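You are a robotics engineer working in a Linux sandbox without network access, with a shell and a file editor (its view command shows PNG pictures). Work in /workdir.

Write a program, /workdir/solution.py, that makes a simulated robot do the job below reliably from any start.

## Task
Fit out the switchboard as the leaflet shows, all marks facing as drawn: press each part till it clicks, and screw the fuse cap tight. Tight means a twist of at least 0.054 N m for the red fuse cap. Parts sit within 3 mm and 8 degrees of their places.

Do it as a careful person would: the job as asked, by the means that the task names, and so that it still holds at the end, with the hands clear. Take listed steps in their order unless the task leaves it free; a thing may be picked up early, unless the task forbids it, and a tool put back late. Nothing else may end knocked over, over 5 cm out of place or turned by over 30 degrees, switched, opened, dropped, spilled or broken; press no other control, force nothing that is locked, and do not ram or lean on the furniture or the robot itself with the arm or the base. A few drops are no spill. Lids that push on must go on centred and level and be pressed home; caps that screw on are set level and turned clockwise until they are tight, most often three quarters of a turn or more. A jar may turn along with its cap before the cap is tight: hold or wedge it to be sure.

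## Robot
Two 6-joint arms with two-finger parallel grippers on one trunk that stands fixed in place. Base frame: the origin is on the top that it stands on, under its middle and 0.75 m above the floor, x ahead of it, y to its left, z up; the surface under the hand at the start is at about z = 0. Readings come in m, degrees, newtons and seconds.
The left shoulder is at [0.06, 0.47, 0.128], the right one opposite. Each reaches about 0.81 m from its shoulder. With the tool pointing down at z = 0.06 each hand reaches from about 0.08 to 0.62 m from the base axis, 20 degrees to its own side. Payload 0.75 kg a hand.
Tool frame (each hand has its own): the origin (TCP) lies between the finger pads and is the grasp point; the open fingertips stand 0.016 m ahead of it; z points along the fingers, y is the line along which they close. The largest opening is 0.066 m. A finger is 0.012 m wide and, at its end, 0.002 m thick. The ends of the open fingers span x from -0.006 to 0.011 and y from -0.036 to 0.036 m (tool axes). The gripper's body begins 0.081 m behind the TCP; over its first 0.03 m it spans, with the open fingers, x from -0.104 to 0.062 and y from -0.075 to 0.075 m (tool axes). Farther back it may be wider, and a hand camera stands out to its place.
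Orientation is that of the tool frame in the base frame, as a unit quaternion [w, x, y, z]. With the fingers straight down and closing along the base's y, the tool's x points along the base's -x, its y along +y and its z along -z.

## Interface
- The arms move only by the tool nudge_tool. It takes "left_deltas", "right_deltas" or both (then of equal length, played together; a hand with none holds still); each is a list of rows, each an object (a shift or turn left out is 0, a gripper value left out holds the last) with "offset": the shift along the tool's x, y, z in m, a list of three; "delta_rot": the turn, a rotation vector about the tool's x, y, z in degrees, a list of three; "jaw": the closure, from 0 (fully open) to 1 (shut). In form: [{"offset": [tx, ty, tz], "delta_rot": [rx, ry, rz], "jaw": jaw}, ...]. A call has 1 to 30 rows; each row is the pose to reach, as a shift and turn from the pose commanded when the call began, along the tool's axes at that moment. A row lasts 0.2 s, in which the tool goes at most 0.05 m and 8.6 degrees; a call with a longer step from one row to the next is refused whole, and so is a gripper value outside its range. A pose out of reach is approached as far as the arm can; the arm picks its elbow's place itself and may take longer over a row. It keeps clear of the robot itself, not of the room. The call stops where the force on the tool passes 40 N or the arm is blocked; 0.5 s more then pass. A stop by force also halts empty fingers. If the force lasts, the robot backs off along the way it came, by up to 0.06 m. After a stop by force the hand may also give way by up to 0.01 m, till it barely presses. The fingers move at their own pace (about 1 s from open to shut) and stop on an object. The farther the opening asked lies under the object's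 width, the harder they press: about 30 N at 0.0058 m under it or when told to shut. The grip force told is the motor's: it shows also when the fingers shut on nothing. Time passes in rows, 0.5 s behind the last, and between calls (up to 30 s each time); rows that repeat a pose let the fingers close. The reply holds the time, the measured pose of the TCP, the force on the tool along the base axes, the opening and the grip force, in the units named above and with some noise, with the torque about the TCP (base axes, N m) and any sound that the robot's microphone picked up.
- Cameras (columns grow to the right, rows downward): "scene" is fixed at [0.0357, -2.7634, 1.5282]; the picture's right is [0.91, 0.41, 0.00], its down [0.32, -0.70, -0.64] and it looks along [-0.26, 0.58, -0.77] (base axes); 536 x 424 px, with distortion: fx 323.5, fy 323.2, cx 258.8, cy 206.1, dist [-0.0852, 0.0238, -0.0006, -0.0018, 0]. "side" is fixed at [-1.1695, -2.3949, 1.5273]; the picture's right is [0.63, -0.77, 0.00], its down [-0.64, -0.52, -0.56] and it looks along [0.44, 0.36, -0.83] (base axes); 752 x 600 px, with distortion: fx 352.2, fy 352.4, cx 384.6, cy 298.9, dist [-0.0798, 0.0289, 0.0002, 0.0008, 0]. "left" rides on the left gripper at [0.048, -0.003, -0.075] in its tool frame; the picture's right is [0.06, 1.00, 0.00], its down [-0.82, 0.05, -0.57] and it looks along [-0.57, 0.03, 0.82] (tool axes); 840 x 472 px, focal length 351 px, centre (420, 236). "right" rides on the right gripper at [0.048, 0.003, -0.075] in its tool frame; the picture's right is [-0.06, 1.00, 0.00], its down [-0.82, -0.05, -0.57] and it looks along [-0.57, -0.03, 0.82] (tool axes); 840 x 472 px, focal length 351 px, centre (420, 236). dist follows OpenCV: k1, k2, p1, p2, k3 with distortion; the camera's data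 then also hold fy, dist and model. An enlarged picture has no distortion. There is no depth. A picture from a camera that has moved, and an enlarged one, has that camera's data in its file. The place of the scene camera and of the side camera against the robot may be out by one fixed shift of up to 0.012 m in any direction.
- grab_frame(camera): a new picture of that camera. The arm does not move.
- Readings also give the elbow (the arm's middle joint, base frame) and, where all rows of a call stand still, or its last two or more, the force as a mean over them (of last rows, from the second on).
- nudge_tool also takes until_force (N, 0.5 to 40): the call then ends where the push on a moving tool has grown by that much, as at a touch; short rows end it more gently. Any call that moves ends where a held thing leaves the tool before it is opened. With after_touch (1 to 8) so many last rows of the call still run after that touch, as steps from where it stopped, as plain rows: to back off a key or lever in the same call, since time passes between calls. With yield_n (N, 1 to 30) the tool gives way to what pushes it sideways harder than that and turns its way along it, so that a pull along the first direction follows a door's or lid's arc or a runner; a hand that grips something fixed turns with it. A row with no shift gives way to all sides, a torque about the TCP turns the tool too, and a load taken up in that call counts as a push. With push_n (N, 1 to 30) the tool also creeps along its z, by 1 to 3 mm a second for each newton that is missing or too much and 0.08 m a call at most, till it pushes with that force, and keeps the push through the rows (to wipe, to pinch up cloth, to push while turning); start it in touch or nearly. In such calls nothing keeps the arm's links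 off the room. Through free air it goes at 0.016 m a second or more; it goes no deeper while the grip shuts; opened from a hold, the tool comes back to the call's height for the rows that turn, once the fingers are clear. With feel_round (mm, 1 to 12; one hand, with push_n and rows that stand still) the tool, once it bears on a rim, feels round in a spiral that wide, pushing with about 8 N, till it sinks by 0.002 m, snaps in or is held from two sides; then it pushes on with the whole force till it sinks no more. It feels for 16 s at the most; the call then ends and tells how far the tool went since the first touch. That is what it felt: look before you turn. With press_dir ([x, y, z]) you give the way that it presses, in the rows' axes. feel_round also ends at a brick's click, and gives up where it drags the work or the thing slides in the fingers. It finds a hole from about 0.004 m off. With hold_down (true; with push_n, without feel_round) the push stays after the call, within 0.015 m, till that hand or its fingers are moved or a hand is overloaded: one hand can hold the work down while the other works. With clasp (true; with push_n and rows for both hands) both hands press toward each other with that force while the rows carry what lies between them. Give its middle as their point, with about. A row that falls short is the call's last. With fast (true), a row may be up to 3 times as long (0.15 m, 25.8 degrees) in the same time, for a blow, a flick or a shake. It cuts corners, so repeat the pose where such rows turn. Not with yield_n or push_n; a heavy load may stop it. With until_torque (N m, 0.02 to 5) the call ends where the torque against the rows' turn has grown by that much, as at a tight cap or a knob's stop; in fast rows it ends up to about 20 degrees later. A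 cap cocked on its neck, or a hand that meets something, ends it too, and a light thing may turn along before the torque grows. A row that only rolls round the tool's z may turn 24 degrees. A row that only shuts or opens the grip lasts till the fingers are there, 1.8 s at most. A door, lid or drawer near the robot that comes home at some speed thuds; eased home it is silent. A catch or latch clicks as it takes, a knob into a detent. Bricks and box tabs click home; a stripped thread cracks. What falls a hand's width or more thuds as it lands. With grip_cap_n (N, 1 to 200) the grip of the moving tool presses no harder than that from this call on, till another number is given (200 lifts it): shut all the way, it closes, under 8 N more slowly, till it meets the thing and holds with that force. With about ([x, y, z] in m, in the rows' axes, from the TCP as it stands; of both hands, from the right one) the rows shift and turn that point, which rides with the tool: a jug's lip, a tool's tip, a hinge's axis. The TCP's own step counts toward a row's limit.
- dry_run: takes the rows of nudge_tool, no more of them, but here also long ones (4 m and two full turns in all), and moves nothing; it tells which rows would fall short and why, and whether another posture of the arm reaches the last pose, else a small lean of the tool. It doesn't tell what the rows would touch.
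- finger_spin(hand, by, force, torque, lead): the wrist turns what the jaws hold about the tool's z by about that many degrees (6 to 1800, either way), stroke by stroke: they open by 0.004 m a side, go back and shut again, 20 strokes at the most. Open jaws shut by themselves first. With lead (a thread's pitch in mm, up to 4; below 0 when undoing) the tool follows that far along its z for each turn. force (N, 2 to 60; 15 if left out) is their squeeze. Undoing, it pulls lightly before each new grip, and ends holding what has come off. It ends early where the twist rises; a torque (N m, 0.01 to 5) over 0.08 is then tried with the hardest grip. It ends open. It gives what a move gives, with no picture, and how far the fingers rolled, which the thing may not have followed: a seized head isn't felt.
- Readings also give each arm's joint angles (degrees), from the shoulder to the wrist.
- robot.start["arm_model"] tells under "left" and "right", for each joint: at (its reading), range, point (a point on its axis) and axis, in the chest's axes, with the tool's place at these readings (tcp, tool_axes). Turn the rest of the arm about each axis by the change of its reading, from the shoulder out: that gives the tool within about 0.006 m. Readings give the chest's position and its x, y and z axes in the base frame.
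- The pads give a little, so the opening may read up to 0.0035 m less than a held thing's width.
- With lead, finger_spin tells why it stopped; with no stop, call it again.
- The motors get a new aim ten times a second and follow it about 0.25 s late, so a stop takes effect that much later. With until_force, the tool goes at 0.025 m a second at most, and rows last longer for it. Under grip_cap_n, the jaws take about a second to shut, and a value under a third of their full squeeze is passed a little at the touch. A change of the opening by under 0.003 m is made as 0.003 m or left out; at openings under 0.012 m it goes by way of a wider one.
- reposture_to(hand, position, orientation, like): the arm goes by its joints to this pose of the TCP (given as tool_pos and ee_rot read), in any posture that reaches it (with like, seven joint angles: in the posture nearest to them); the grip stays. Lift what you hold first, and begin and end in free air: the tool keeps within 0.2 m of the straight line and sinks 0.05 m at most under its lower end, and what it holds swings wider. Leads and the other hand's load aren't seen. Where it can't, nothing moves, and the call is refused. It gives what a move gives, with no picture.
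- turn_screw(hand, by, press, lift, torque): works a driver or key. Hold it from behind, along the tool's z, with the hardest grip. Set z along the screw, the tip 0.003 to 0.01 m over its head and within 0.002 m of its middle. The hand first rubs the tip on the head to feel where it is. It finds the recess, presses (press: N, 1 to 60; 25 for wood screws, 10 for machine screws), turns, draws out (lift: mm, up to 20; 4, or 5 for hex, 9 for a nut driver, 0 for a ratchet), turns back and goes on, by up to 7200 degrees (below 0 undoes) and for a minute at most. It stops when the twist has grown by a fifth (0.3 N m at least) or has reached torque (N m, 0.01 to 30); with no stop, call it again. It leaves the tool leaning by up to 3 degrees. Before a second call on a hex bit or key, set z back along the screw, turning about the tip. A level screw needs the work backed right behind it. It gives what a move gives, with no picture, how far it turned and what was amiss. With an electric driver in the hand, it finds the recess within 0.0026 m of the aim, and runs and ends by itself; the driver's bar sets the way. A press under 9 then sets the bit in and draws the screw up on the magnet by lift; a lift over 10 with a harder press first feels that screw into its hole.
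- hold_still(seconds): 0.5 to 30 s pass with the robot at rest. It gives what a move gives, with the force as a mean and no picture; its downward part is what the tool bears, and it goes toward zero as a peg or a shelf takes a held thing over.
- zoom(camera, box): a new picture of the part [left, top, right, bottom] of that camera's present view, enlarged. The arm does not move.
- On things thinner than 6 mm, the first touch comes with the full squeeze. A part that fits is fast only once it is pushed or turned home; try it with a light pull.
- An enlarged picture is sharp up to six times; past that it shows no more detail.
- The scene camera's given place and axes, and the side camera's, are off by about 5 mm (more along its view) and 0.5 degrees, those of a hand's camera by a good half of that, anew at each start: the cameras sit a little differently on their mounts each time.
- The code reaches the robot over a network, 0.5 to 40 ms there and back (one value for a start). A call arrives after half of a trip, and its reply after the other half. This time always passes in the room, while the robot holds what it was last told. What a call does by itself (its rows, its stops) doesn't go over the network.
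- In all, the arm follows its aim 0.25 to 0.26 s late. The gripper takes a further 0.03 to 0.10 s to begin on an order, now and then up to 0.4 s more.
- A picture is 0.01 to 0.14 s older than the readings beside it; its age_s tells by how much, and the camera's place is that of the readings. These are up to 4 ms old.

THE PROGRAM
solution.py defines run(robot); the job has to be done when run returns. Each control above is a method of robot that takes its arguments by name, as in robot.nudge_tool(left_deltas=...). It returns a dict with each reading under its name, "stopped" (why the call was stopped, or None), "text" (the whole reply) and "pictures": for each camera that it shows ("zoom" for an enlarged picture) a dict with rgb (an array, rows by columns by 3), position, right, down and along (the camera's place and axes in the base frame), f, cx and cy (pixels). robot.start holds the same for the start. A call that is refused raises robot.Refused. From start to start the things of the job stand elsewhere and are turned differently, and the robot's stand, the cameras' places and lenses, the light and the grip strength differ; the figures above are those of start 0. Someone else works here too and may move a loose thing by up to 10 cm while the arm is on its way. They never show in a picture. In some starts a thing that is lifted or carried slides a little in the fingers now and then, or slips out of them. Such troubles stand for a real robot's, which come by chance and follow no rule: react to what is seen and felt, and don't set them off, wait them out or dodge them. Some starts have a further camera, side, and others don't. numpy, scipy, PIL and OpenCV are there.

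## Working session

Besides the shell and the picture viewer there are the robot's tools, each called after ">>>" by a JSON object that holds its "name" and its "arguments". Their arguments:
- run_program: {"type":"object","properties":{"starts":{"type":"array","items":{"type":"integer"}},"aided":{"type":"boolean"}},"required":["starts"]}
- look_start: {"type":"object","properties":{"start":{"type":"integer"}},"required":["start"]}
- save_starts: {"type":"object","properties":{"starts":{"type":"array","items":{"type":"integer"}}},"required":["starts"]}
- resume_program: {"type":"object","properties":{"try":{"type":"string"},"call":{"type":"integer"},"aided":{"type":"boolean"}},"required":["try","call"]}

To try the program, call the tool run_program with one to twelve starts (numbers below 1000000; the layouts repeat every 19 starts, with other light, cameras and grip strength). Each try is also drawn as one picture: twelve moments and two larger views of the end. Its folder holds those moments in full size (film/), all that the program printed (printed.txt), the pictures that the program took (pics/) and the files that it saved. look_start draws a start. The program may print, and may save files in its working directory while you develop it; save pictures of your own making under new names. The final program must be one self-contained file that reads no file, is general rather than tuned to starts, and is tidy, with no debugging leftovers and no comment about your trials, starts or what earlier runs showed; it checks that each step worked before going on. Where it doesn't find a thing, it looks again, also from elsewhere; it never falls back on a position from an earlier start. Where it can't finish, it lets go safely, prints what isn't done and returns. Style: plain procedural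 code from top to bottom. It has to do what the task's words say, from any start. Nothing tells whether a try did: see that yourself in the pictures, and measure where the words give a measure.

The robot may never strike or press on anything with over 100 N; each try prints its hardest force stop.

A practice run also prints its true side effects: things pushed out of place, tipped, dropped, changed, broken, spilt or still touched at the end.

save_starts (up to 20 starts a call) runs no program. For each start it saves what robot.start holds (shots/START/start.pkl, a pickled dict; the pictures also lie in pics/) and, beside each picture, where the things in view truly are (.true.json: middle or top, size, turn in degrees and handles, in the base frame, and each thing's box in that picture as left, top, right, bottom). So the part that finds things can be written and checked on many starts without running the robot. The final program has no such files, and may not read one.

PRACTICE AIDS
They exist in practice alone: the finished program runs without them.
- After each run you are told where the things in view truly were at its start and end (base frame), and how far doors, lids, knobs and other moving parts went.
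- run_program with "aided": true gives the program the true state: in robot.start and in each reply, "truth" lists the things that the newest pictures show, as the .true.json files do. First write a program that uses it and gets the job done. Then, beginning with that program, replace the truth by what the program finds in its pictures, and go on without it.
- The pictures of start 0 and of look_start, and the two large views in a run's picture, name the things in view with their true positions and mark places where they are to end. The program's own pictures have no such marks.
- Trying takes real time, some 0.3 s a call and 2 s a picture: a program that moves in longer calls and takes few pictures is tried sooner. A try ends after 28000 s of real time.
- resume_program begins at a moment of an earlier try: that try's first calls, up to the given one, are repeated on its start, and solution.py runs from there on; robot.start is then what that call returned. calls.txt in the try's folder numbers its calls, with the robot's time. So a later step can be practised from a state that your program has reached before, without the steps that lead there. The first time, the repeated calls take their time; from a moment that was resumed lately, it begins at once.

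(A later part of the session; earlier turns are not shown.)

```bash
cd /workdir; ls; ls dev runs src; cat dev/base0.py
```

```text
dev
lsthings.py
mk.sh
pics
runs
shots
solution.py
src
start0
tile.py
v
dev:
base0.py
cal0.pkl
caseT.pkl
e1.py
e2.py
e3.py
e4.py
e5.py
mask_left.npy
mask_right.npy
off.py
pfit.py
t1.py
t2.py
t3.py
t4.py
t5.py
t6.py
t7.py
vis0.py

runs:
002_start0
003_start0
004_start0
005_start0
007_start0
007_start1
007_start2
008_start0

src:
import numpy as np, cv2, pickle, time
from scipy.spatial.transform import Rotation as Rot
np.set_printoptions(precision=4,suppress=True,linewidth=200)
SIDE={'left':-1.0,'right':1.0}
SH={'left':np.array([0.06,0.47,0.128]),'right':np.array([0.06,-0.47,0.128])}
L1,L2,L3,OFF=0.30594,0.3,0.1996,np.arctan2(0.06,0.3)
LIM=np.radians([[-175,175],[-104,70],[2,178],[-175,175],[-105,126],[-175,175]])
def rx(a): c,s=np.cos(a),np.sin(a); return np.array([[1,0,0],[0,c,-s],[0,s,c]])
def ry(a): c,s=np.cos(a),np.sin(a); return np.array([[c,0,s],[0,1,0],[-s,0,c]])
def rz(a): c,s=np.cos(a),np.sin(a); return np.array([[c,-s,0],[s,c,0],[0,0,1]])
def pose(R=np.eye(3),p=(0,0,0)):
    T=np.eye(4);T[:3,:3]=R;T[:3,3]=p;return T
def inv(T): return pose(T[:3,:3].T,-T[:3,:3].T@T[:3,3])
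def R_of(q): return Rot.from_quat([q[1],q[2],q[3],q[0]]).as_matrix()
def fk(h,q):
    A=rz(q[0]);F=A@ry(q[1]+q[2]);R=F@rz(q[3])@ry(q[4])@rz(q[5])
    return pose(R,SH[h]+A@ry(q[1]+OFF)[:,2]*L1+F[:,2]*L2+R[:,2]*L3)
def ik(h,T,near):
    w=T[:3,3]-L3*T[:3,2]-SH[h]; r=np.hypot(w[0],w[1]); d=np.linalg.norm(w)
    if d>L1+L2-0.004: return None
    a=np.arctan2(r,w[2]); u=a-np.arccos((L1*L1+d*d-L2*L2)/(2*L1*d)); f=a+np.arccos((L2*L2+d*d-L1*L1)/(2*L2*d))
    hd=np.arctan2(w[1],w[0]); M=(rz(hd)@ry(f)).T@T[:3,:3]
    a,b,c=np.arctan2(M[1,2],M[0,2]),np.arccos(np.clip(M[2,2],-1,1)),np.arctan2(M[2,1],-M[2,0])
    wrap=lambda x:(x+np.pi)%(2*np.pi)-np.pi
    S=[np.array([hd,u-OFF,f-u+OFF,wrap(a+k*np.pi),b*(1-2*k),wrap(c+k*np.pi)]) for k in(0,1)]
    S=[q for q in S if np.all(q>LIM[:,0]) and np.all(q<LIM[:,1])]
    return min(S,key=lambda q:abs(q[3]-near[3])) if S else None
def rq(r,h):
    j=np.radians(r[h+'_joint angles']);s=SIDE[h]
    return np.array([s*j[0],j[1],j[3],s*j[4],j[5],s*j[6]])
def rT(r,h): return pose(R_of(r[h+'_ee_rot']),r[h+'_tool_pos'])
DOWN=np.diag([-1.,1,-1])
def down(yaw=0,tilt=0,roll=0): return rz(np.radians(yaw))@DOWN@ry(np.radians(-tilt))@rx(np.radians(roll))
G={}
LOG=[]
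def call(name,**kw):
    r=getattr(G['robot'],name)(**kw)
    if 'left_tool_pos' in r: G['r']=r
    LOG.append((name,kw,{k:v for k,v in r.items() if k!='pictures'},{c:{a:(cv2.imencode('.png',b[:,:,::-1])[1] if a=='rgb' else b) for a,b in p.items()} for c,p in r.get('pictures',{}).items()},{h:G['cmd'][h].copy() for h in SIDE}))
    return r
def init(robot):
    G['robot']=robot;G['r']=robot.start;G['cmd']={h:rT(robot.start,h) for h in SIDE}
def save(): pickle.dump(LOG,open('log.pkl','wb'))
def row(T0,T,jaw=None):
    D=inv(T0)@T; r={'offset':[float(x) for x in D[:3,3]],'delta_rot':[float(x) for x in Rot.from_matrix(D[:3,:3]).as_rotvec(degrees=True)]}
    if jaw is not None: r['jaw']=float(jaw)
    return r
def play(h,Ts,jaw=None,**kw):
    for i in range(0,len(Ts),30):
        T0=G['cmd'][h];G['cmd'][h]=Ts[i:i+30][-1]
        r=call('nudge_tool',**{h+'_deltas':[row(T0,T,jaw) for T in Ts[i:i+30]]},**kw)
        if r['stopped']: print('STOP',r['stopped']);break
    return r
def gojoint(h,T,jaw=None,hold=3):
    q0=ik(h,G['cmd'][h],rq(G['r'],h));q1=ik(h,T,np.zeros(6))
    if q1 is None: print('unreachable',h,T[:3,3]);return None
    n=1
    while True:
        Ts=[fk(h,q0+(q1-q0)*i/n) for i in range(n+1)]
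        if all(np.linalg.norm(a[:3,3]-b[:3,3])<0.045 and Rot.from_matrix(a[:3,:3].T@b[:3,:3]).magnitude()<np.radians(8.2) for a,b in zip(Ts,Ts[1:])):break
        n+=1
    return play(h,Ts[1:]+[T]*hold,jaw)
def goline(h,T,jaw=None,hold=3,step=0.04,**kw):
    T0=G['cmd'][h];rv=Rot.from_matrix(T0[:3,:3].T@T[:3,:3]).as_rotvec();d=T[:3,3]-T0[:3,3]
    n=int(max(1,np.ceil(max(np.linalg.norm(d)/step,np.linalg.norm(rv)/np.radians(8)))))
    return play(h,[pose(T0[:3,:3]@Rot.from_rotvec(rv*i/n).as_matrix(),T0[:3,3]+d*i/n) for i in range(1,n+1)]+[T]*hold,jaw,**kw)
def camT(c): return pose(np.array([c['right'],c['down'],c['along']]).T,c['position'])
def proj(c,P):
    X=(np.atleast_2d(P)-c['position'])@camT(c)[:3,:3]; return X[:,:2]/X[:,2:]*c['f']+[c['cx'],c['cy']]
CAM=np.array([0.048,0,-0.075])
def lookpose(P,dist,yaw,tilt,ang=22):
    R=down(yaw,tilt);a=np.radians(ang);d=np.array([-np.sin(a),0,np.cos(a)])
    return pose(R,np.array(P)-R@(CAM+d*dist))
def zoomat(h,P,k):
    c=call('grab_frame',camera=h)['pictures'][h];u,v=proj(c,P)[0];w,hh=420/k,236/k
    u=np.clip(u,w,840-w);v=np.clip(v,hh,472-hh)
    return call('zoom',camera=h,box=[int(u-w),int(v-hh),int(u+w),int(v+hh)])
```

```bash
cd /workdir; cat dev/vis0.py; cat dev/t3.py; cat dev/off.py; cat mk.sh tile.py lsthings.py
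```

```text
def apply(T,P): return P@T[:3,:3].T+T[:3,3]
def unit(v): return v/(np.linalg.norm(v,axis=-1,keepdims=True)+1e-12)
def prism(outline,z0,z1,paint,fillet=0.0,T=np.eye(4),smooth=False):
    return dict(outline=np.array(outline,float),z=(z0,z1),paint=paint,fillet=fillet,T=T,smooth=smooth)
def box(sx,sy,z0,z1,paint,at=(0,0),**kw):
    return prism(np.array([[-1,-1],[1,-1],[1,1],[-1,1]])*[sx/2,sy/2]+at,z0,z1,paint,**kw)
def disc(d,z0,z1,paint,at=(0,0),**kw):
    a=np.arange(24)*np.pi/12
    return prism(np.c_[np.cos(a),np.sin(a)]*d/2+at,z0,z1,paint,smooth=True,**kw)
def build(solids,step=0.0015):
    rows=[];hulls=[];up=np.array([0,0,1.])
    for k,s in enumerate(solids):
        V=np.c_[s['outline'],np.zeros(len(s['outline']))];z0,z1=s['z'];T=s['T'];R=T[:3,:3]
        N=unit(np.cross(np.roll(V,-1,0)-V,up))
        planes=np.vstack([np.c_[N,(N*V).sum(1)],[0,0,1,z1],[0,0,-1,-z0]]);n=planes[:,:3]@R.T
        hulls.append(np.c_[n,planes[:,3]+n@T[:3,3]])
        for i in range(len(V)):
            a,b=V[i],V[(i+1)%len(V)]
            lines=[(a+z1*up,b+z1*up,N[i],up,0)]
            if z1-z0>0.0006: lines+=[(a+z0*up,b+z0*up,N[i],-up,0),(a+z0*up,a+z1*up,N[i-1],N[i],s['smooth'])]
            for j,(p,q,n1,n2,sm) in enumerate(lines):
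                m=max(1,int(round(np.linalg.norm(q-p)/step)))
                for t in (np.arange(m)+0.5)/m:
                    rows.append(np.r_[apply(T,p+(q-p)*t),R@unit(q-p),R@n1,R@n2,sm,0 if sm else s['fillet'],k,i*3+j])
    A=np.array(rows)
    return dict(P=A[:,:3],D=A[:,3:6],N1=A[:,6:9],N2=A[:,9:12],smooth=A[:,12]>0,fillet=A[:,13],solid=A[:,14].astype(int),line=A[:,15].astype(int),hulls=hulls,solids=solids)
def hidden(P,eye,hulls,shrink=0.0002):
    out=np.zeros(len(P),bool)
    for H in hulls:
        a=P@H[:,:3].T-H[:,3]+shrink;b=(eye-P)@H[:,:3].T+1e-12;t=-a/b
        out|=np.maximum(np.where(b<0,t,-9).max(1),0)<np.minimum(np.where(b>0,t,9).min(1),1)
    return out
def visible_edges(m,eye):
    V=unit(eye-m['P']);a,b=(V*m['N1']).sum(1),(V*m['N2']).sum(1)
    rim=a*b<0
    i=np.flatnonzero(np.where(m['smooth'],rim,np.maximum(a,b)>0.02))
    i=i[~hidden(m['P'][i],eye,m['hulls'])]
    mid=m['N1'][i]+m['N2'][i];side=unit(np.cross(m['D'][i],V[i]));side*=np.sign((side*mid).sum(1))[:,None]
    P=m['P'][i]+m['fillet'][i,None]*(np.where(rim[i,None],side,unit(mid))-mid)
    return i,P,rim[i]
def project(v,X):
    return X[...,:2]/np.maximum(X[...,2:],1e-3)*v['f']+v['c']
def sample(img,uv):
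    uv=uv.astype(np.float32);sh=uv.shape[:-1];uv=uv.reshape(sh[0],-1,2)
    return cv2.remap(img,uv,None,cv2.INTER_LINEAR,borderMode=cv2.BORDER_REPLICATE).reshape(sh+img.shape[2:])
def mkview(p,T=None):
    img=cv2.GaussianBlur(p['rgb'].astype(np.float32),(0,0),0.7)
    return dict(img=img,rgb=p['rgb'],f=p['f'],c=np.array([p['cx'],p['cy']])-0.5,T=camT(p) if T is None else T,free=np.ones(img.shape[:2],np.uint8))
def find_edges(v,m,T,reach):
    C=inv(v['T'])@T
    i,P,rim=visible_edges(m,inv(C)[:3,3])
    X=apply(C,P);uv=project(v,X);tan=unit(project(v,X+1e-4*m['D'][i]@C[:3,:3].T)-uv)
    ok=(X[:,2]>0.02)&(uv>3).all(1)&(uv<[836,468]).all(1)
    ok[ok]=v['free'][uv[ok,1].astype(int),uv[ok,0].astype(int)]>0
    if ok.sum()<3: return None
    i,P,uv,tan,rim=i[ok],P[ok],uv[ok],tan[ok],rim[ok];nrm=np.c_[-tan[:,1],tan[:,0]]
    s=np.arange(-int(reach)-2,int(reach)+3)
    grid=uv[:,None,None]+s[None,:,None,None]*nrm[:,None,None]+np.array([-2,0,2])[None,None,:,None]*tan[:,None,None]
    prof=sample(v['img'],grid).mean(2)
    g=np.sqrt(((prof[:,2:]-prof[:,:-2])**2).mean(2))
    l,c,r=g[:,:-2],g[:,1:-1],g[:,2:]
    peak=np.where((c>=l)&(c>r),c,0);best=np.argsort(-peak,1)[:,:4];take=lambda a:np.take_along_axis(a,best,1)
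    off=take(s[2:-2]+0.5*(l-r)/np.minimum(l-2*c+r,-1e-6))
    rel=take(peak/(prof[:,2:-2].mean(2)+25))
    return dict(i=i,P=P,uv=uv,nrm=nrm,off=off,g=rel,rim=rim,w=rel**2/(rel**2+0.06**2))
def step_pose(T,d): return pose(Rot.from_rotvec(d[3:]).as_matrix()@T[:3,:3],T[:3,3]+d[:3])
def pose_diff(T,T0): return np.r_[T[:3,3]-T0[:3,3],Rot.from_matrix(T[:3,:3]@T0[:3,:3].T).as_rotvec()]
def match(v,e,T,sig):
    W=apply(T,e['P']);X=apply(inv(v['T']),W);now=((project(v,X)-e['uv'])*e['nrm']).sum(1)
    res=e['off']-now[:,None];w=e['w']/(1+(res/sig)**2)**2;k=w.argmax(1);n=np.arange(len(k))
    g=np.c_[e['nrm'],-(e['nrm']*X[:,:2]).sum(1)/X[:,2]]*v['f']/X[:,2:]@v['T'][:3,:3].T
    return res[n,k],w[n,k],np.c_[g,np.cross(W-T[:3,3],g)]
def fit(views,m,T,reach=(8,4,2.5),prior=None,sd=(0.02,0.3)):
    T0=T if prior is None else prior;Lp=np.diag(np.repeat(1/np.array(sd)**2,3))
    for rc in reach:
        E=[(v,find_edges(v,m,T,rc*1.5)) for v in views];E=[(v,e) for v,e in E if e]
        if not E: return T,0,Lp
        for sig in (rc,rc*0.7,rc*0.5,rc*0.5):
            res,w,J=map(np.concatenate,zip(*[match(v,e,T,sig) for v,e in E]))
            H=(J.T*w)@J/sig**2
            T=step_pose(T,np.linalg.solve(H+Lp,(J.T*w)@res/sig**2-Lp@pose_diff(T,T0)))
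    return T,w.mean(),H
def draw(v,m,T,img=None,col=(0,255,0)):
    if img is None: img=v['rgb'][:,:,::-1].copy()
    e=find_edges(v,m,T,3)
    if e:
        res,w,J=match(v,e,T,1.5)
        for (x,y),ww in zip(e['uv'],w): cv2.circle(img,(int(x*16),int(y*16)),14,col if ww>0.3 else (0,0,255),-1,cv2.LINE_AA,4)
    return img
def orient_maps(img,free,blur,spread):
    g=np.log(cv2.GaussianBlur(img,(0,0),blur)+25);gx,gy=cv2.Sobel(g,cv2.CV_32F,1,0)/4,cv2.Sobel(g,cv2.CV_32F,0,1)/4
    a,b,c=(gx*gx).mean(2),(gx*gy).mean(2),(gy*gy).mean(2);e=a+c
    s=e/(e+0.06**2)*free;th=0.5*np.arctan2(2*b,a-c)
    M=[s*np.maximum(np.cos(2*(th-k*np.pi/12)),0)**3 for k in range(12)]
    return np.array([cv2.GaussianBlur(x.astype(np.float32),(0,0),spread) for x in M])
def scan(v,m,poses,reach,scale=0.5):
    img=cv2.resize(v['img'],None,fx=scale,fy=scale,interpolation=cv2.INTER_AREA);free=cv2.resize(v['free'],None,fx=scale,fy=scale,interpolation=cv2.INTER_NEAREST)
    M=orient_maps(img,free,0.5,0.8);M=np.where(free>0,M-M.mean(0),0);r=int(reach*scale)
    M=np.pad(M,((0,0),(2*r,2*r),(2*r,2*r)));Wn=np.lib.stride_tricks.sliding_window_view(M,(2*r+1,2*r+1),(1,2));out=[]
    for T in poses:
        C=inv(v['T'])@T;i,P,_=visible_edges(m,inv(C)[:3,3]);X=apply(C,P);uv=project(v,X);t=project(v,X+1e-4*m['D'][i]@C[:3,:3].T)-uv
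        b=np.round(np.arctan2(t[:,0],-t[:,1])*12/np.pi).astype(int)%12;px=np.round((uv+0.5)*scale-0.5).astype(int)+r
        ok=(X[:,2]>0.02)&(px>=0).all(1)&(px<Wn.shape[2:0:-1]).all(1)
        S=Wn[b[ok],px[ok,1],px[ok,0]].sum(0);y,x=np.unravel_index(S.argmax(),S.shape)
        out.append((S.max(),T,np.array([x-r,y-r])/scale))
    return sorted(out,key=lambda o:-o[0])
def turned(v,T,shift):
    C=inv(v['T'])@T;a=C[:3,3];b=a+np.r_[shift/v['f']*a[2],0]
    R=Rot.align_vectors([b],[a])[0].as_matrix()
    return v['T']@pose(R)@C
def finger_mask(p):
    g=cv2.GaussianBlur(p['rgb'].max(2),(0,0),1.5)
    return g
def case_model(pitch=0.0224,sw=0.0192,sl=0.0386,row=0.0375,wide=0.0414,x0=-0.0784,xw=0.0672,screw=0.104):
    S=[box(0.236,0.16,-0.0005,0,'steel')]
    for y in(-row,row):
        S+=[box(sw,sl,0,0.0001,'hole',at=(x0+i*pitch,y)) for i in range(6)]+[box(wide,sl,0,0.0001,'hole',at=(xw,y))]
    S+=[disc(0.008,0,0.0003,'white',at=(x,0)) for x in(-screw,screw)]
    return build(S,0.005)
exec(open('/workdir/dev/off.py').read());exec(open('/workdir/dev/vis0.py').read())
from scipy.optimize import least_squares
D=pickle.load(open('dev/cal0.pkl','rb'))
def frames(h,q):
    A=rz(q[0]);U=A@ry(q[1]+OFF);F=A@ry(q[1]+q[2]);W=F@rz(q[3]);Hn=W@ry(q[4]);R=Hn@rz(q[5])
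    e=SH[h]+U[:,2]*L1;w=e+F[:,2]*L2
    return np.array([SH[h],SH[h],e,w,w,w]),np.array([A[:,2],A[:,1],A[:,1],F[:,2],W[:,1],R[:,2]]),R
def grav(h,q):
    P,Ax,R=frames(h,q);g=np.array([0,0,-9.81])
    ms=[(1,0.79,P[1]+(P[2]-P[1])*0.68),(2,0.74,P[2]+(P[3]-P[2])*0.62),(5,0.75,P[3]+R@[-0.01,0,0.075])]
    return np.array([sum(Ax[j]@np.cross(c-P[j],m*g) for l,m,c in ms if l>=j) for j in range(6)])
for h in SIDE:
    d=[x for x in D if x[0]==h]
    Ms=[inv(fk(h,x[1]))@x[2] for x in d];M=pose(Rot.from_matrix([m[:3,:3] for m in Ms]).mean().as_matrix(),np.mean([m[:3,3] for m in Ms],0))
    A=np.vstack([np.c_[fk(h,x[1])[:3,:3],np.eye(3)] for x in d]);b=np.concatenate([x[2][:3,3]-fk(h,x[1])[:3,3] for x in d]);s=np.linalg.lstsq(A,b,rcond=None)[0];M[:3,3]=s[:3]
    Q=[ik(h,pose(p=-s[3:])@x[2]@inv(M),x[1]) for x in d]
    keep=np.ones(len(d),bool)
    for name,use in (('+base',[0,1,2]),('+base',[0,1,2]),('+baserot',[0,1,2,5]),('grav',[0,1,2,3]),('all+sign',[0,1,2,3,4,5])):
        def res(p):
            p=p.reshape(6,6)*np.isin(np.arange(6),use)[:,None];out=[]
            for x,q in zip(d,Q):
                t=grav(h,q)
                T=pose(Rot.from_rotvec(p[5,:3]*[1,1,0]).as_matrix(),p[2,:3])@fk(h,q+p[0]+p[3]*t+p[4]*np.tanh(t/0.03))@step_pose(np.eye(4),p[1])@M;e=pose_diff(x[3],T)
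                out.append(e*[1e3,1e3,1e3,200,200,200])
            return np.r_[np.ravel(np.array(out)[keep]),p.ravel()*5]
        o=least_squares(res,np.zeros(36),loss='cauchy');e=o.fun[:-36].reshape(-1,6)/[1,1,1,3.49,3.49,3.49];p=o.x.reshape(6,6)*np.isin(np.arange(6),use)[:,None]
        if keep.all() and (abs(e).max(1)>3).any(): keep=abs(e).max(1)<3;print('outliers',np.flatnonzero(~keep),e[~keep]);continue
        print(h,name,e.std(0).round(2));print('    off',np.degrees(p[0]).round(2),'mount',(p[1]*[1e3,1e3,1e3,57.3,57.3,57.3]).round(1),'base',(p[2,:3]*1e3).round(1),np.degrees(p[5,:2]).round(2),'grav',np.degrees(p[3]).round(2),'sign',np.degrees(p[4]).round(2))
exec(open('/workdir/dev/base0.py').read())
def load(run):
    L=pickle.load(open(f'/workdir/runs/{run}/log.pkl','rb')); out=[]; last=None
    for i,(name,kw,r,pics,cmd) in enumerate(L):
        if 'left_tool_pos' in r: last=r
        for c,p in pics.items():
            p=dict(p); p['rgb']=cv2.imdecode(p['rgb'],1)[:,:,::-1].copy(); p['hand']=kw.get('camera'); p['zoom']=c=='zoom'; p['r']=last; p['i']=i; p['cmd']=cmd; p['reply']=r
            out.append(p)
    return L,out
#!/bin/bash
cat "$@" > /workdir/solution.py
import sys,cv2,numpy as np
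# tile.py out cols scale flip files...
out,cols,sc,flip=sys.argv[1],int(sys.argv[2]),float(sys.argv[3]),int(sys.argv[4])
ims=[]
for f in sys.argv[5:]:
    im=cv2.imread(f)
    if flip: im=im[::-1,::-1]
    if ims and im.shape!=sh: im=cv2.resize(im,sh[1::-1])
    sh=im.shape
    im=cv2.resize(im,None,fx=sc,fy=sc,interpolation=cv2.INTER_AREA).copy()
    cv2.putText(im,f.split('/')[-1][:-4],(3,14),0,0.5,(0,255,255),1)
    ims.append(im)
while len(ims)%cols: ims.append(ims[0]*0)
cv2.imwrite(out,np.vstack([np.hstack(ims[i:i+cols]) for i in range(0,len(ims),cols)]),[cv2.IMWRITE_JPEG_QUALITY,90])
import json,glob,sys,collections
by=collections.defaultdict(list)
for s in range(19):
    seen={}
    for f in glob.glob(f'shots/{s}/pics/*.true.json'):
        d=json.load(open(f))
        for t in d['things']:
            seen[(t['name'],tuple(t.get('centre',t.get('top',[]))))]=t
    for k,t in seen.items(): by[t['name']].append((s,t))
for n,l in by.items():
    print(n,l[0][1]['size'],len(l), set(k for s,t in l for k in t)-{'name','centre','size','yaw','tilt','foot_top_z','box'})
    if l[0][1]['size'][:2]==[0.022,0.045]:
        print('    odd:',[(s,t['centre'],t['tilt']) for s,t in l if not (t['tilt'] in (84,90) and t['centre'][2]==0.023)])
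    else:
        print('    ',[(s,t['centre'],int(t['yaw']),t['tilt']) for s,t in l])
```

```bash
cd /workdir; ls start0/pics runs/003_start0/pics runs/004_start0/pics | head -150 | tr '\n' ' '; cat dev/e5.py; python3 lsthings.py | cut -c1-900
```

```text
runs/003_start0/pics: 000_left.json 000_left.png 000_right.json 000_right.png 000_scene.json 000_scene.png 000_side.json 000_side.png 004_right.json 004_right.png 005_right.json 005_right.png 006_zoom.json 006_zoom.png 008_right.json 008_right.png 009_right.json 009_right.png 010_zoom.json 010_zoom.png 013_right.json 013_right.png 014_right.json 014_right.png 015_zoom.json 015_zoom.png 017_right.json 017_right.png 018_zoom.json 018_zoom.png 019_left.json 019_left.png 022_right.json 022_right.png 023_zoom.json 023_zoom.png 025_left.json 025_left.png 028_right.json 028_right.png 029_zoom.json 029_zoom.png 031_right.json 031_right.png 032_zoom.json 032_zoom.png  runs/004_start0/pics: 000_left.json 000_left.png 000_right.json 000_right.png 000_scene.json 000_scene.png 000_side.json 000_side.png 003_right.json 003_right.png 004_zoom.json 004_zoom.png 007_right.json 007_right.png 008_zoom.json 008_zoom.png 011_right.json 011_right.png 012_zoom.json 012_zoom.png 014_right.json 014_right.png 015_zoom.json 015_zoom.png 018_right.json 018_right.png 019_zoom.json 019_zoom.png 022_right.json 022_right.png 023_zoom.json 023_zoom.png 026_right.json 026_right.png 027_zoom.json 027_zoom.png 029_right.json 029_right.png 030_zoom.json 030_zoom.png 033_right.json 033_right.png 034_zoom.json 034_zoom.png 036_right.json 036_right.png 037_zoom.json 037_zoom.png 040_right.json 040_right.png 041_zoom.json 041_zoom.png 043_right.json 043_right.png 044_zoom.json 044_zoom.png 047_right.json 047_right.png 048_zoom.json 048_zoom.png 050_right.json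 050_right.png 051_zoom.json 051_zoom.png 054_right.json 054_right.png 055_zoom.json 055_zoom.png 057_right.json 057_right.png 058_zoom.json 058_zoom.png 061_right.json 061_right.png 062_zoom.json 062_zoom.png 066_left.json 066_left.png 067_zoom.json 067_zoom.png 069_left.json 069_left.png 070_zoom.json 070_zoom.png 073_left.json 073_left.png 074_zoom.json 074_zoom.png 076_left.json 076_left.png 077_zoom.json 077_zoom.png 080_left.json 080_left.png 082_left.json 082_left.png 085_left.json 085_left.png 089_left.json 089_left.png 093_left.json def quat(R): q=Rot.from_matrix(R).as_quat();return [float(q[3]),float(q[0]),float(q[1]),float(q[2])]
def rep(h,T):
    G['cmd'][h]=T
    return call('reposture_to',hand=h,position=[float(x) for x in T[:3,3]],orientation=quat(T[:3,:3]))
def run(robot):
    init(robot);h='right';T=pose(down(80,0),[0.33,-0.1,0.13]);rep(h,T);q0=ik(h,T,np.zeros(6));out={}
    f0=np.radians([0.25,0.7,0.55,0.15,0.2,0.3])
    def rec(k,q,r): out.setdefault(k,[]).append((q.copy(),rq(r,h),ik(h,rT(r,h),q0),r[h+'_tool_pos']))
    for name,d in (('sh',[0,1,0,0,0,0]),('el',[0,0,1,0,0,0]),('wr',[0,0,0,0,1,0]),('mix',[0,1,-1,0,1,0])):
        d=np.radians(d)
        play(h,[fk(h,q0-3*d)]*3);play(h,[fk(h,q0)]*3)
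        for k in range(14):
            q=q0+0.1*k*d;rec(name,q,play(h,[fk(h,q)]*2))
    rng=np.random.default_rng(0)
    for k in range(14):
        q=q0+np.radians(rng.normal(0,0.3,6))
        rec('dither',q,play(h,[fk(h,q+f0*a*(-1)**i) for i,a in enumerate(np.linspace(2.2,0.6,10))]+[fk(h,q)]))
    for k in range(14):
        q=q0+np.radians(rng.normal(0,0.3,6))
        rec('dither2',q,play(h,[fk(h,q+f0*a*(-1)**(i//2)) for i,a in enumerate(np.repeat(np.linspace(1.6,0.6,8),2))]+[fk(h,q)]))
    for k in range(14):
        q=q0+np.radians(rng.normal(0,0.3,6))
        rec('side',q,play(h,[fk(h,q-3*f0)]*2+[fk(h,q-f0),fk(h,q)]+[fk(h,q+f0)]*3+[fk(h,q)]))
    pickle.dump(out,open('id.pkl','wb'))
ceramic fuse link [0.006, 0.006, 0.032] 10 set()
     [(0, [0.264, 0.185, 0.028], -90, 0), (1, [0.264, 0.185, 0.028], -90, 0), (2, [0.264, 0.285, 0.028], -90, 0), (3, [0.264, 0.285, 0.028], -90, 0), (8, [0.264, 0.235, 0.028], -90, 0), (11, [0.264, 0.285, 0.028], -90, 0), (13, [0.264, 0.235, 0.028], -90, 0), (14, [0.264, 0.285, 0.028], -90, 0), (16, [0.264, 0.185, 0.028], -90, 0), (18, [0.264, 0.285, 0.028], -90, 0)]
white switch [0.022, 0.045, 0.033] 110 set()
    odd: [(0, [0.456, -0.447, 0.018], 85), (0, [0.539, -0.312, 0.011], 84), (1, [0.55, -0.381, 0.015], 176), (2, [0.19, -0.308, 0.018], 76), (3, [0.511, -0.192, 0.023], 82), (4, [0.184, -0.102, 0.015], 112), (5, [0.254, -0.343, 0.016], 119), (5, [0.207, -0.11, 0.022], 78), (6, [0.186, -0.121, 0.016], 116), (8, [0.24, -0.399, 0.016], 117), (8, [0.17, -0.238, 0.015], 176), (9, [0.527, -0.143, 0.018], 93), (9, [0.492, -0.344, 0.016], 117), (10, [0.528, -0.406, 0.018], 70), (10, [0.184, -0.294, 0.011], 84), (11, [0.531, -0.136, 0.018], 83), (11, [0.354, -0.361, 0.015], 176), (14, [0.19, 0.173, 0.016], 118), (14, [0.527, -0.29, 0.019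], 94), (14, [0.328, -0.348, 0.011], 84), (17, [0.187, -0.126, 0.018], 85), (18, [0.439, -0.08, 0.029], 0)]
fan regulator [0.044, 0.045, 0.039] 19 set()
     [(0, [0.479, 0.06, 0.032], -88, 0), (1, [0.459, 0.113, 0.032], -34, 0), (2, [0.472, 0.214, 0.032], 14, 0), (3, [0.455, 0.123, 0.032], -90, 0), (4, [0.454, 0.135, 0.032], 170, 0), (5, [0.479, 0.16, 0.032], -88, 0), (6, [0.467, 0.133, 0.032], -22, 0), (7, [0.459, 0.134, 0.032], 112, 0), (8, [0.462, 0.156, 0.032], -59, 0), (9, [0.466, 0.241, 0.032], -178, 0), (10, [0.461, 0.04, 0.032], -42, 0), (11, [0.47, 0.169, 0.032], -170, 0), (12, [0.466, 0.101, 0.032], 85, 0), (13, [0.461, 0.05, 0.032], 60, 0), (14, [0.479, 0.16, 0.032], -88, 0), (15, [0.48, 0.078, 0.032], -91, 0), (16, [0.484, 0.127, 0.032], 99, 0), (17, [0.465, 0.058, 0.032], 47, 0), (18, [0.471, -0.019, 0.032], -154, 0)]
orange pilot lamp [0.022, 0.045, 0.03] 18 set()
    odd: [(10, [0.187, -0.089, 0.017], 83), (14, [0.175, -0.102, 0.015], 180), (17, [0.174, -0.042, 0.015], 180)]
black fuse holder [0.022, 0.045, 0.037] 18 set()
    odd: [(0, [0.53, -0.399, 0.017], 73), (8, [0.526, -0.349, 0.015], 122), (9, [0.518, -0.285, 0.021], 90), (12, [0.252, -0.446, 0.018], 90), (14, [0.527, -0.155, 0.019], 91), (17, [0.418, -0.492, 0.019], 107)]
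grey blank [0.022, 0.045, 0.03] 17 set()
    odd: [(12, [0.333, -0.443, 0.017], 119), (13, [0.184, -0.352, 0.017], 39), (14, [0.528, -0.224, 0.015], 52), (15, [0.482, -0.445, 0.017], 73)]
green bell push [0.022, 0.045, 0.032] 19 set()
    odd: [(0, [0.188, -0.367, 0.018], 98), (2, [0.523, -0.205, 0.02], 102), (4, [0.543, -0.399, 0.016], 180), (9, [0.381, -0.353, 0.011], 84), (10, [0.192, -0.373, 0.019], 96), (11, [0.427, -0.362, 0.016], 180), (12, [0.206, -0.414, 0.023], 81), (15, [0.187, -0.33, 0.011], 84)]
blue charging port [0.022, 0.045, 0.03] 17 set()
    odd: [(9, [0.439, -0.14, 0.027], 0), (17, [0.191, -0.258, 0.018], 101), (18, [0.532, -0.199, 0.016], 73)]
red switch [0.022, 0.045, 0.033] 19 set()
    odd: [(2, [0.359, -0.08, 0.029], 0), (9, [0.359, -0.08, 0.029], 0), (10, [0.359, -0.18, 0.029], 0), (12, [0.359, -0.18, 0.029], 0), (13, [0.359, -0.13, 0.029], 0), (14, [0.359, -0.08, 0.029], 0), (15, [0.359, -0.18, 0.029], 0)]
three-pin outlet [0.044, 0.045, 0.03] 19 set()
     [(0, [0.462, -0.01, 0.027], 155, 0), (1, [0.466, -0.089, 0.027], 18, 0), (2, [0.471, 0.014, 0.027], -169, 0), (3, [0.465, 0.001, 0.027], 179, 0), (4, [0.465, -0.052, 0.027], -79, 0), (5, [0.463, 0.08, 0.027], 72, 0), (6, [0.46, 0.029, 0.027], 55, 0), (7, [0.479, -0.04, 0.027], -3, 0), (8, [0.479, 0.01, 0.027], -3, 0), (9, [0.451, 0.099, 0.027], -83, 0), (10, [0.469, 0.133, 0.027], -55, 0), (11, [0.465, 0.079, 0.027], -82, 0), (12, [0.451, -0.138, 0.027], -4, 0), (13, [0.467, -0.062, 0.027], 0, 0), (14, [0.479, 0.06, 0.027], -3, 0), (15, [0.479, -0.04, 0.027], -3, 0), (16, [0.479, -0.04, 0.027], -3, 0), (17, [0.47, -0.019, 0.027], 176, 0), (18, [0.48, 0.108, 0.027], -41, 0)]
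gold cover frame [0.236, 0.16, 0.008] 19 set()
     [(0, [0.394, 0.295, 0.03], -90, 0), (1, [0.394, 0.295, 0.03], -90, 0), (2, [0.394, 0.395, 0.03], -90, 0), (3, [0.394, 0.395, 0.03], -90, 0), (4, [0.394, 0.295, 0.03], -90, 0), (5, [0.394, 0.395, 0.03], -90, 0), (6, [0.394, 0.395, 0.03], -90, 0), (7, [0.394, 0.295, 0.03], -90, 0), (8, [0.394, 0.345, 0.03], -90, 0), (9, [0.394, 0.395, 0.03], -90, 0), (10, [0.394, 0.295, 0.03], -90, 0), (11, [0.394, 0.395, 0.03], -90, 0), (12, [0.394, 0.295, 0.03], -90, 0), (13, [0.394, 0.345, 0.03], -90, 0), (14, [0.394, 0.395, 0.03], -90, 0), (15, [0.394, 0.295, 0.03], -90, 0), (16, [0.394, 0.295, 0.03], -90, 0), (17, [0.394, 0.245, 0.03], -90, 0), (18, [0.394, 0.395, 0.03], -90, 0)]
teak switchboard case [0.236, 0.16, 0.044] 5 set()
     [(1, [0.334, 0.01, 0.034], -90, 0), (3, [0.334, 0.11, 0.034], -90, 0), (6, [0.334, 0.11, 0.034], -90, 0), (12, [0.334, 0.01, 0.034], -90, 0), (17, [0.334, -0.04, 0.034], -90, 0)]
switchboard job board [0.88, 0.31, 0.032] 2 set()
     [(1, [0.359, 0.01, 0.016], -90, 0), (6, [0.359, 0.11, 0.016], -90, 0)]
blue regulator knob [0.028, 0.028, 0.016] 3 set()
     [(3, [0.193, 0.181, 0.014], 39, 33), (16, [0.156, 0.118, 0.008], 168, 180), (17, [0.185, 0.043, 0.014], 93, 84)]
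red fuse cap [0.02, 0.02, 0.024] 8 set()
     [(4, [0.283, 0.378, 0.022], 176, 89), (5, [0.169, 0.304, 0.01], -118, 89), (7, [0.272, 0.378, 0.022], -16, 90), (9, [0.209, 0.36, 0.022], -148, 90), (10, [0.188, 0.169, 0.01], 148, 89), (11, [0.158, 0.083, 0.01], 107, 89), (15, [0.189, 0.304, 0.01], -138, 90), (16, [0.219, 0.382, 0.022], 49, 90)]
switchboard leaflet [0.42, 0.193, 0.265] 1 set()
     [(6, [0.632, 0.135, 0.133], -90, 0)]
```

View /workdir/start0/pics/000_left.png

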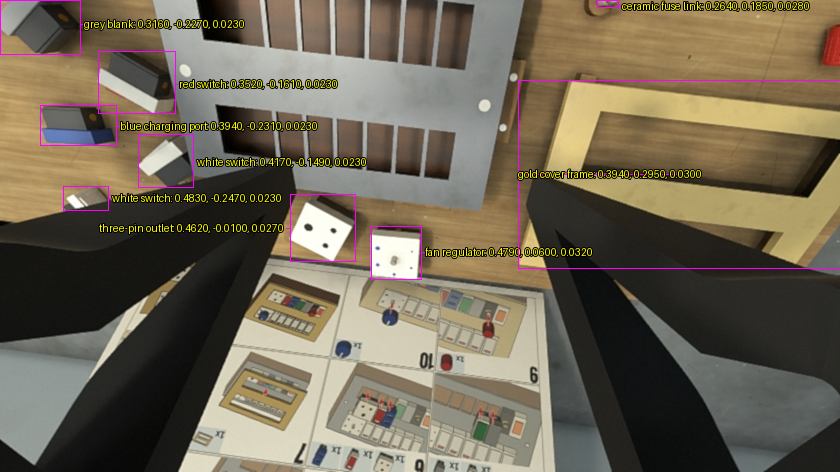

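```bash
cd /workdir; python3 tile.py v/a.jpg 4 0.5 1 $(ls runs/004_start0/pics/*zoom.png | head -24)
```

```text
(no output)
```

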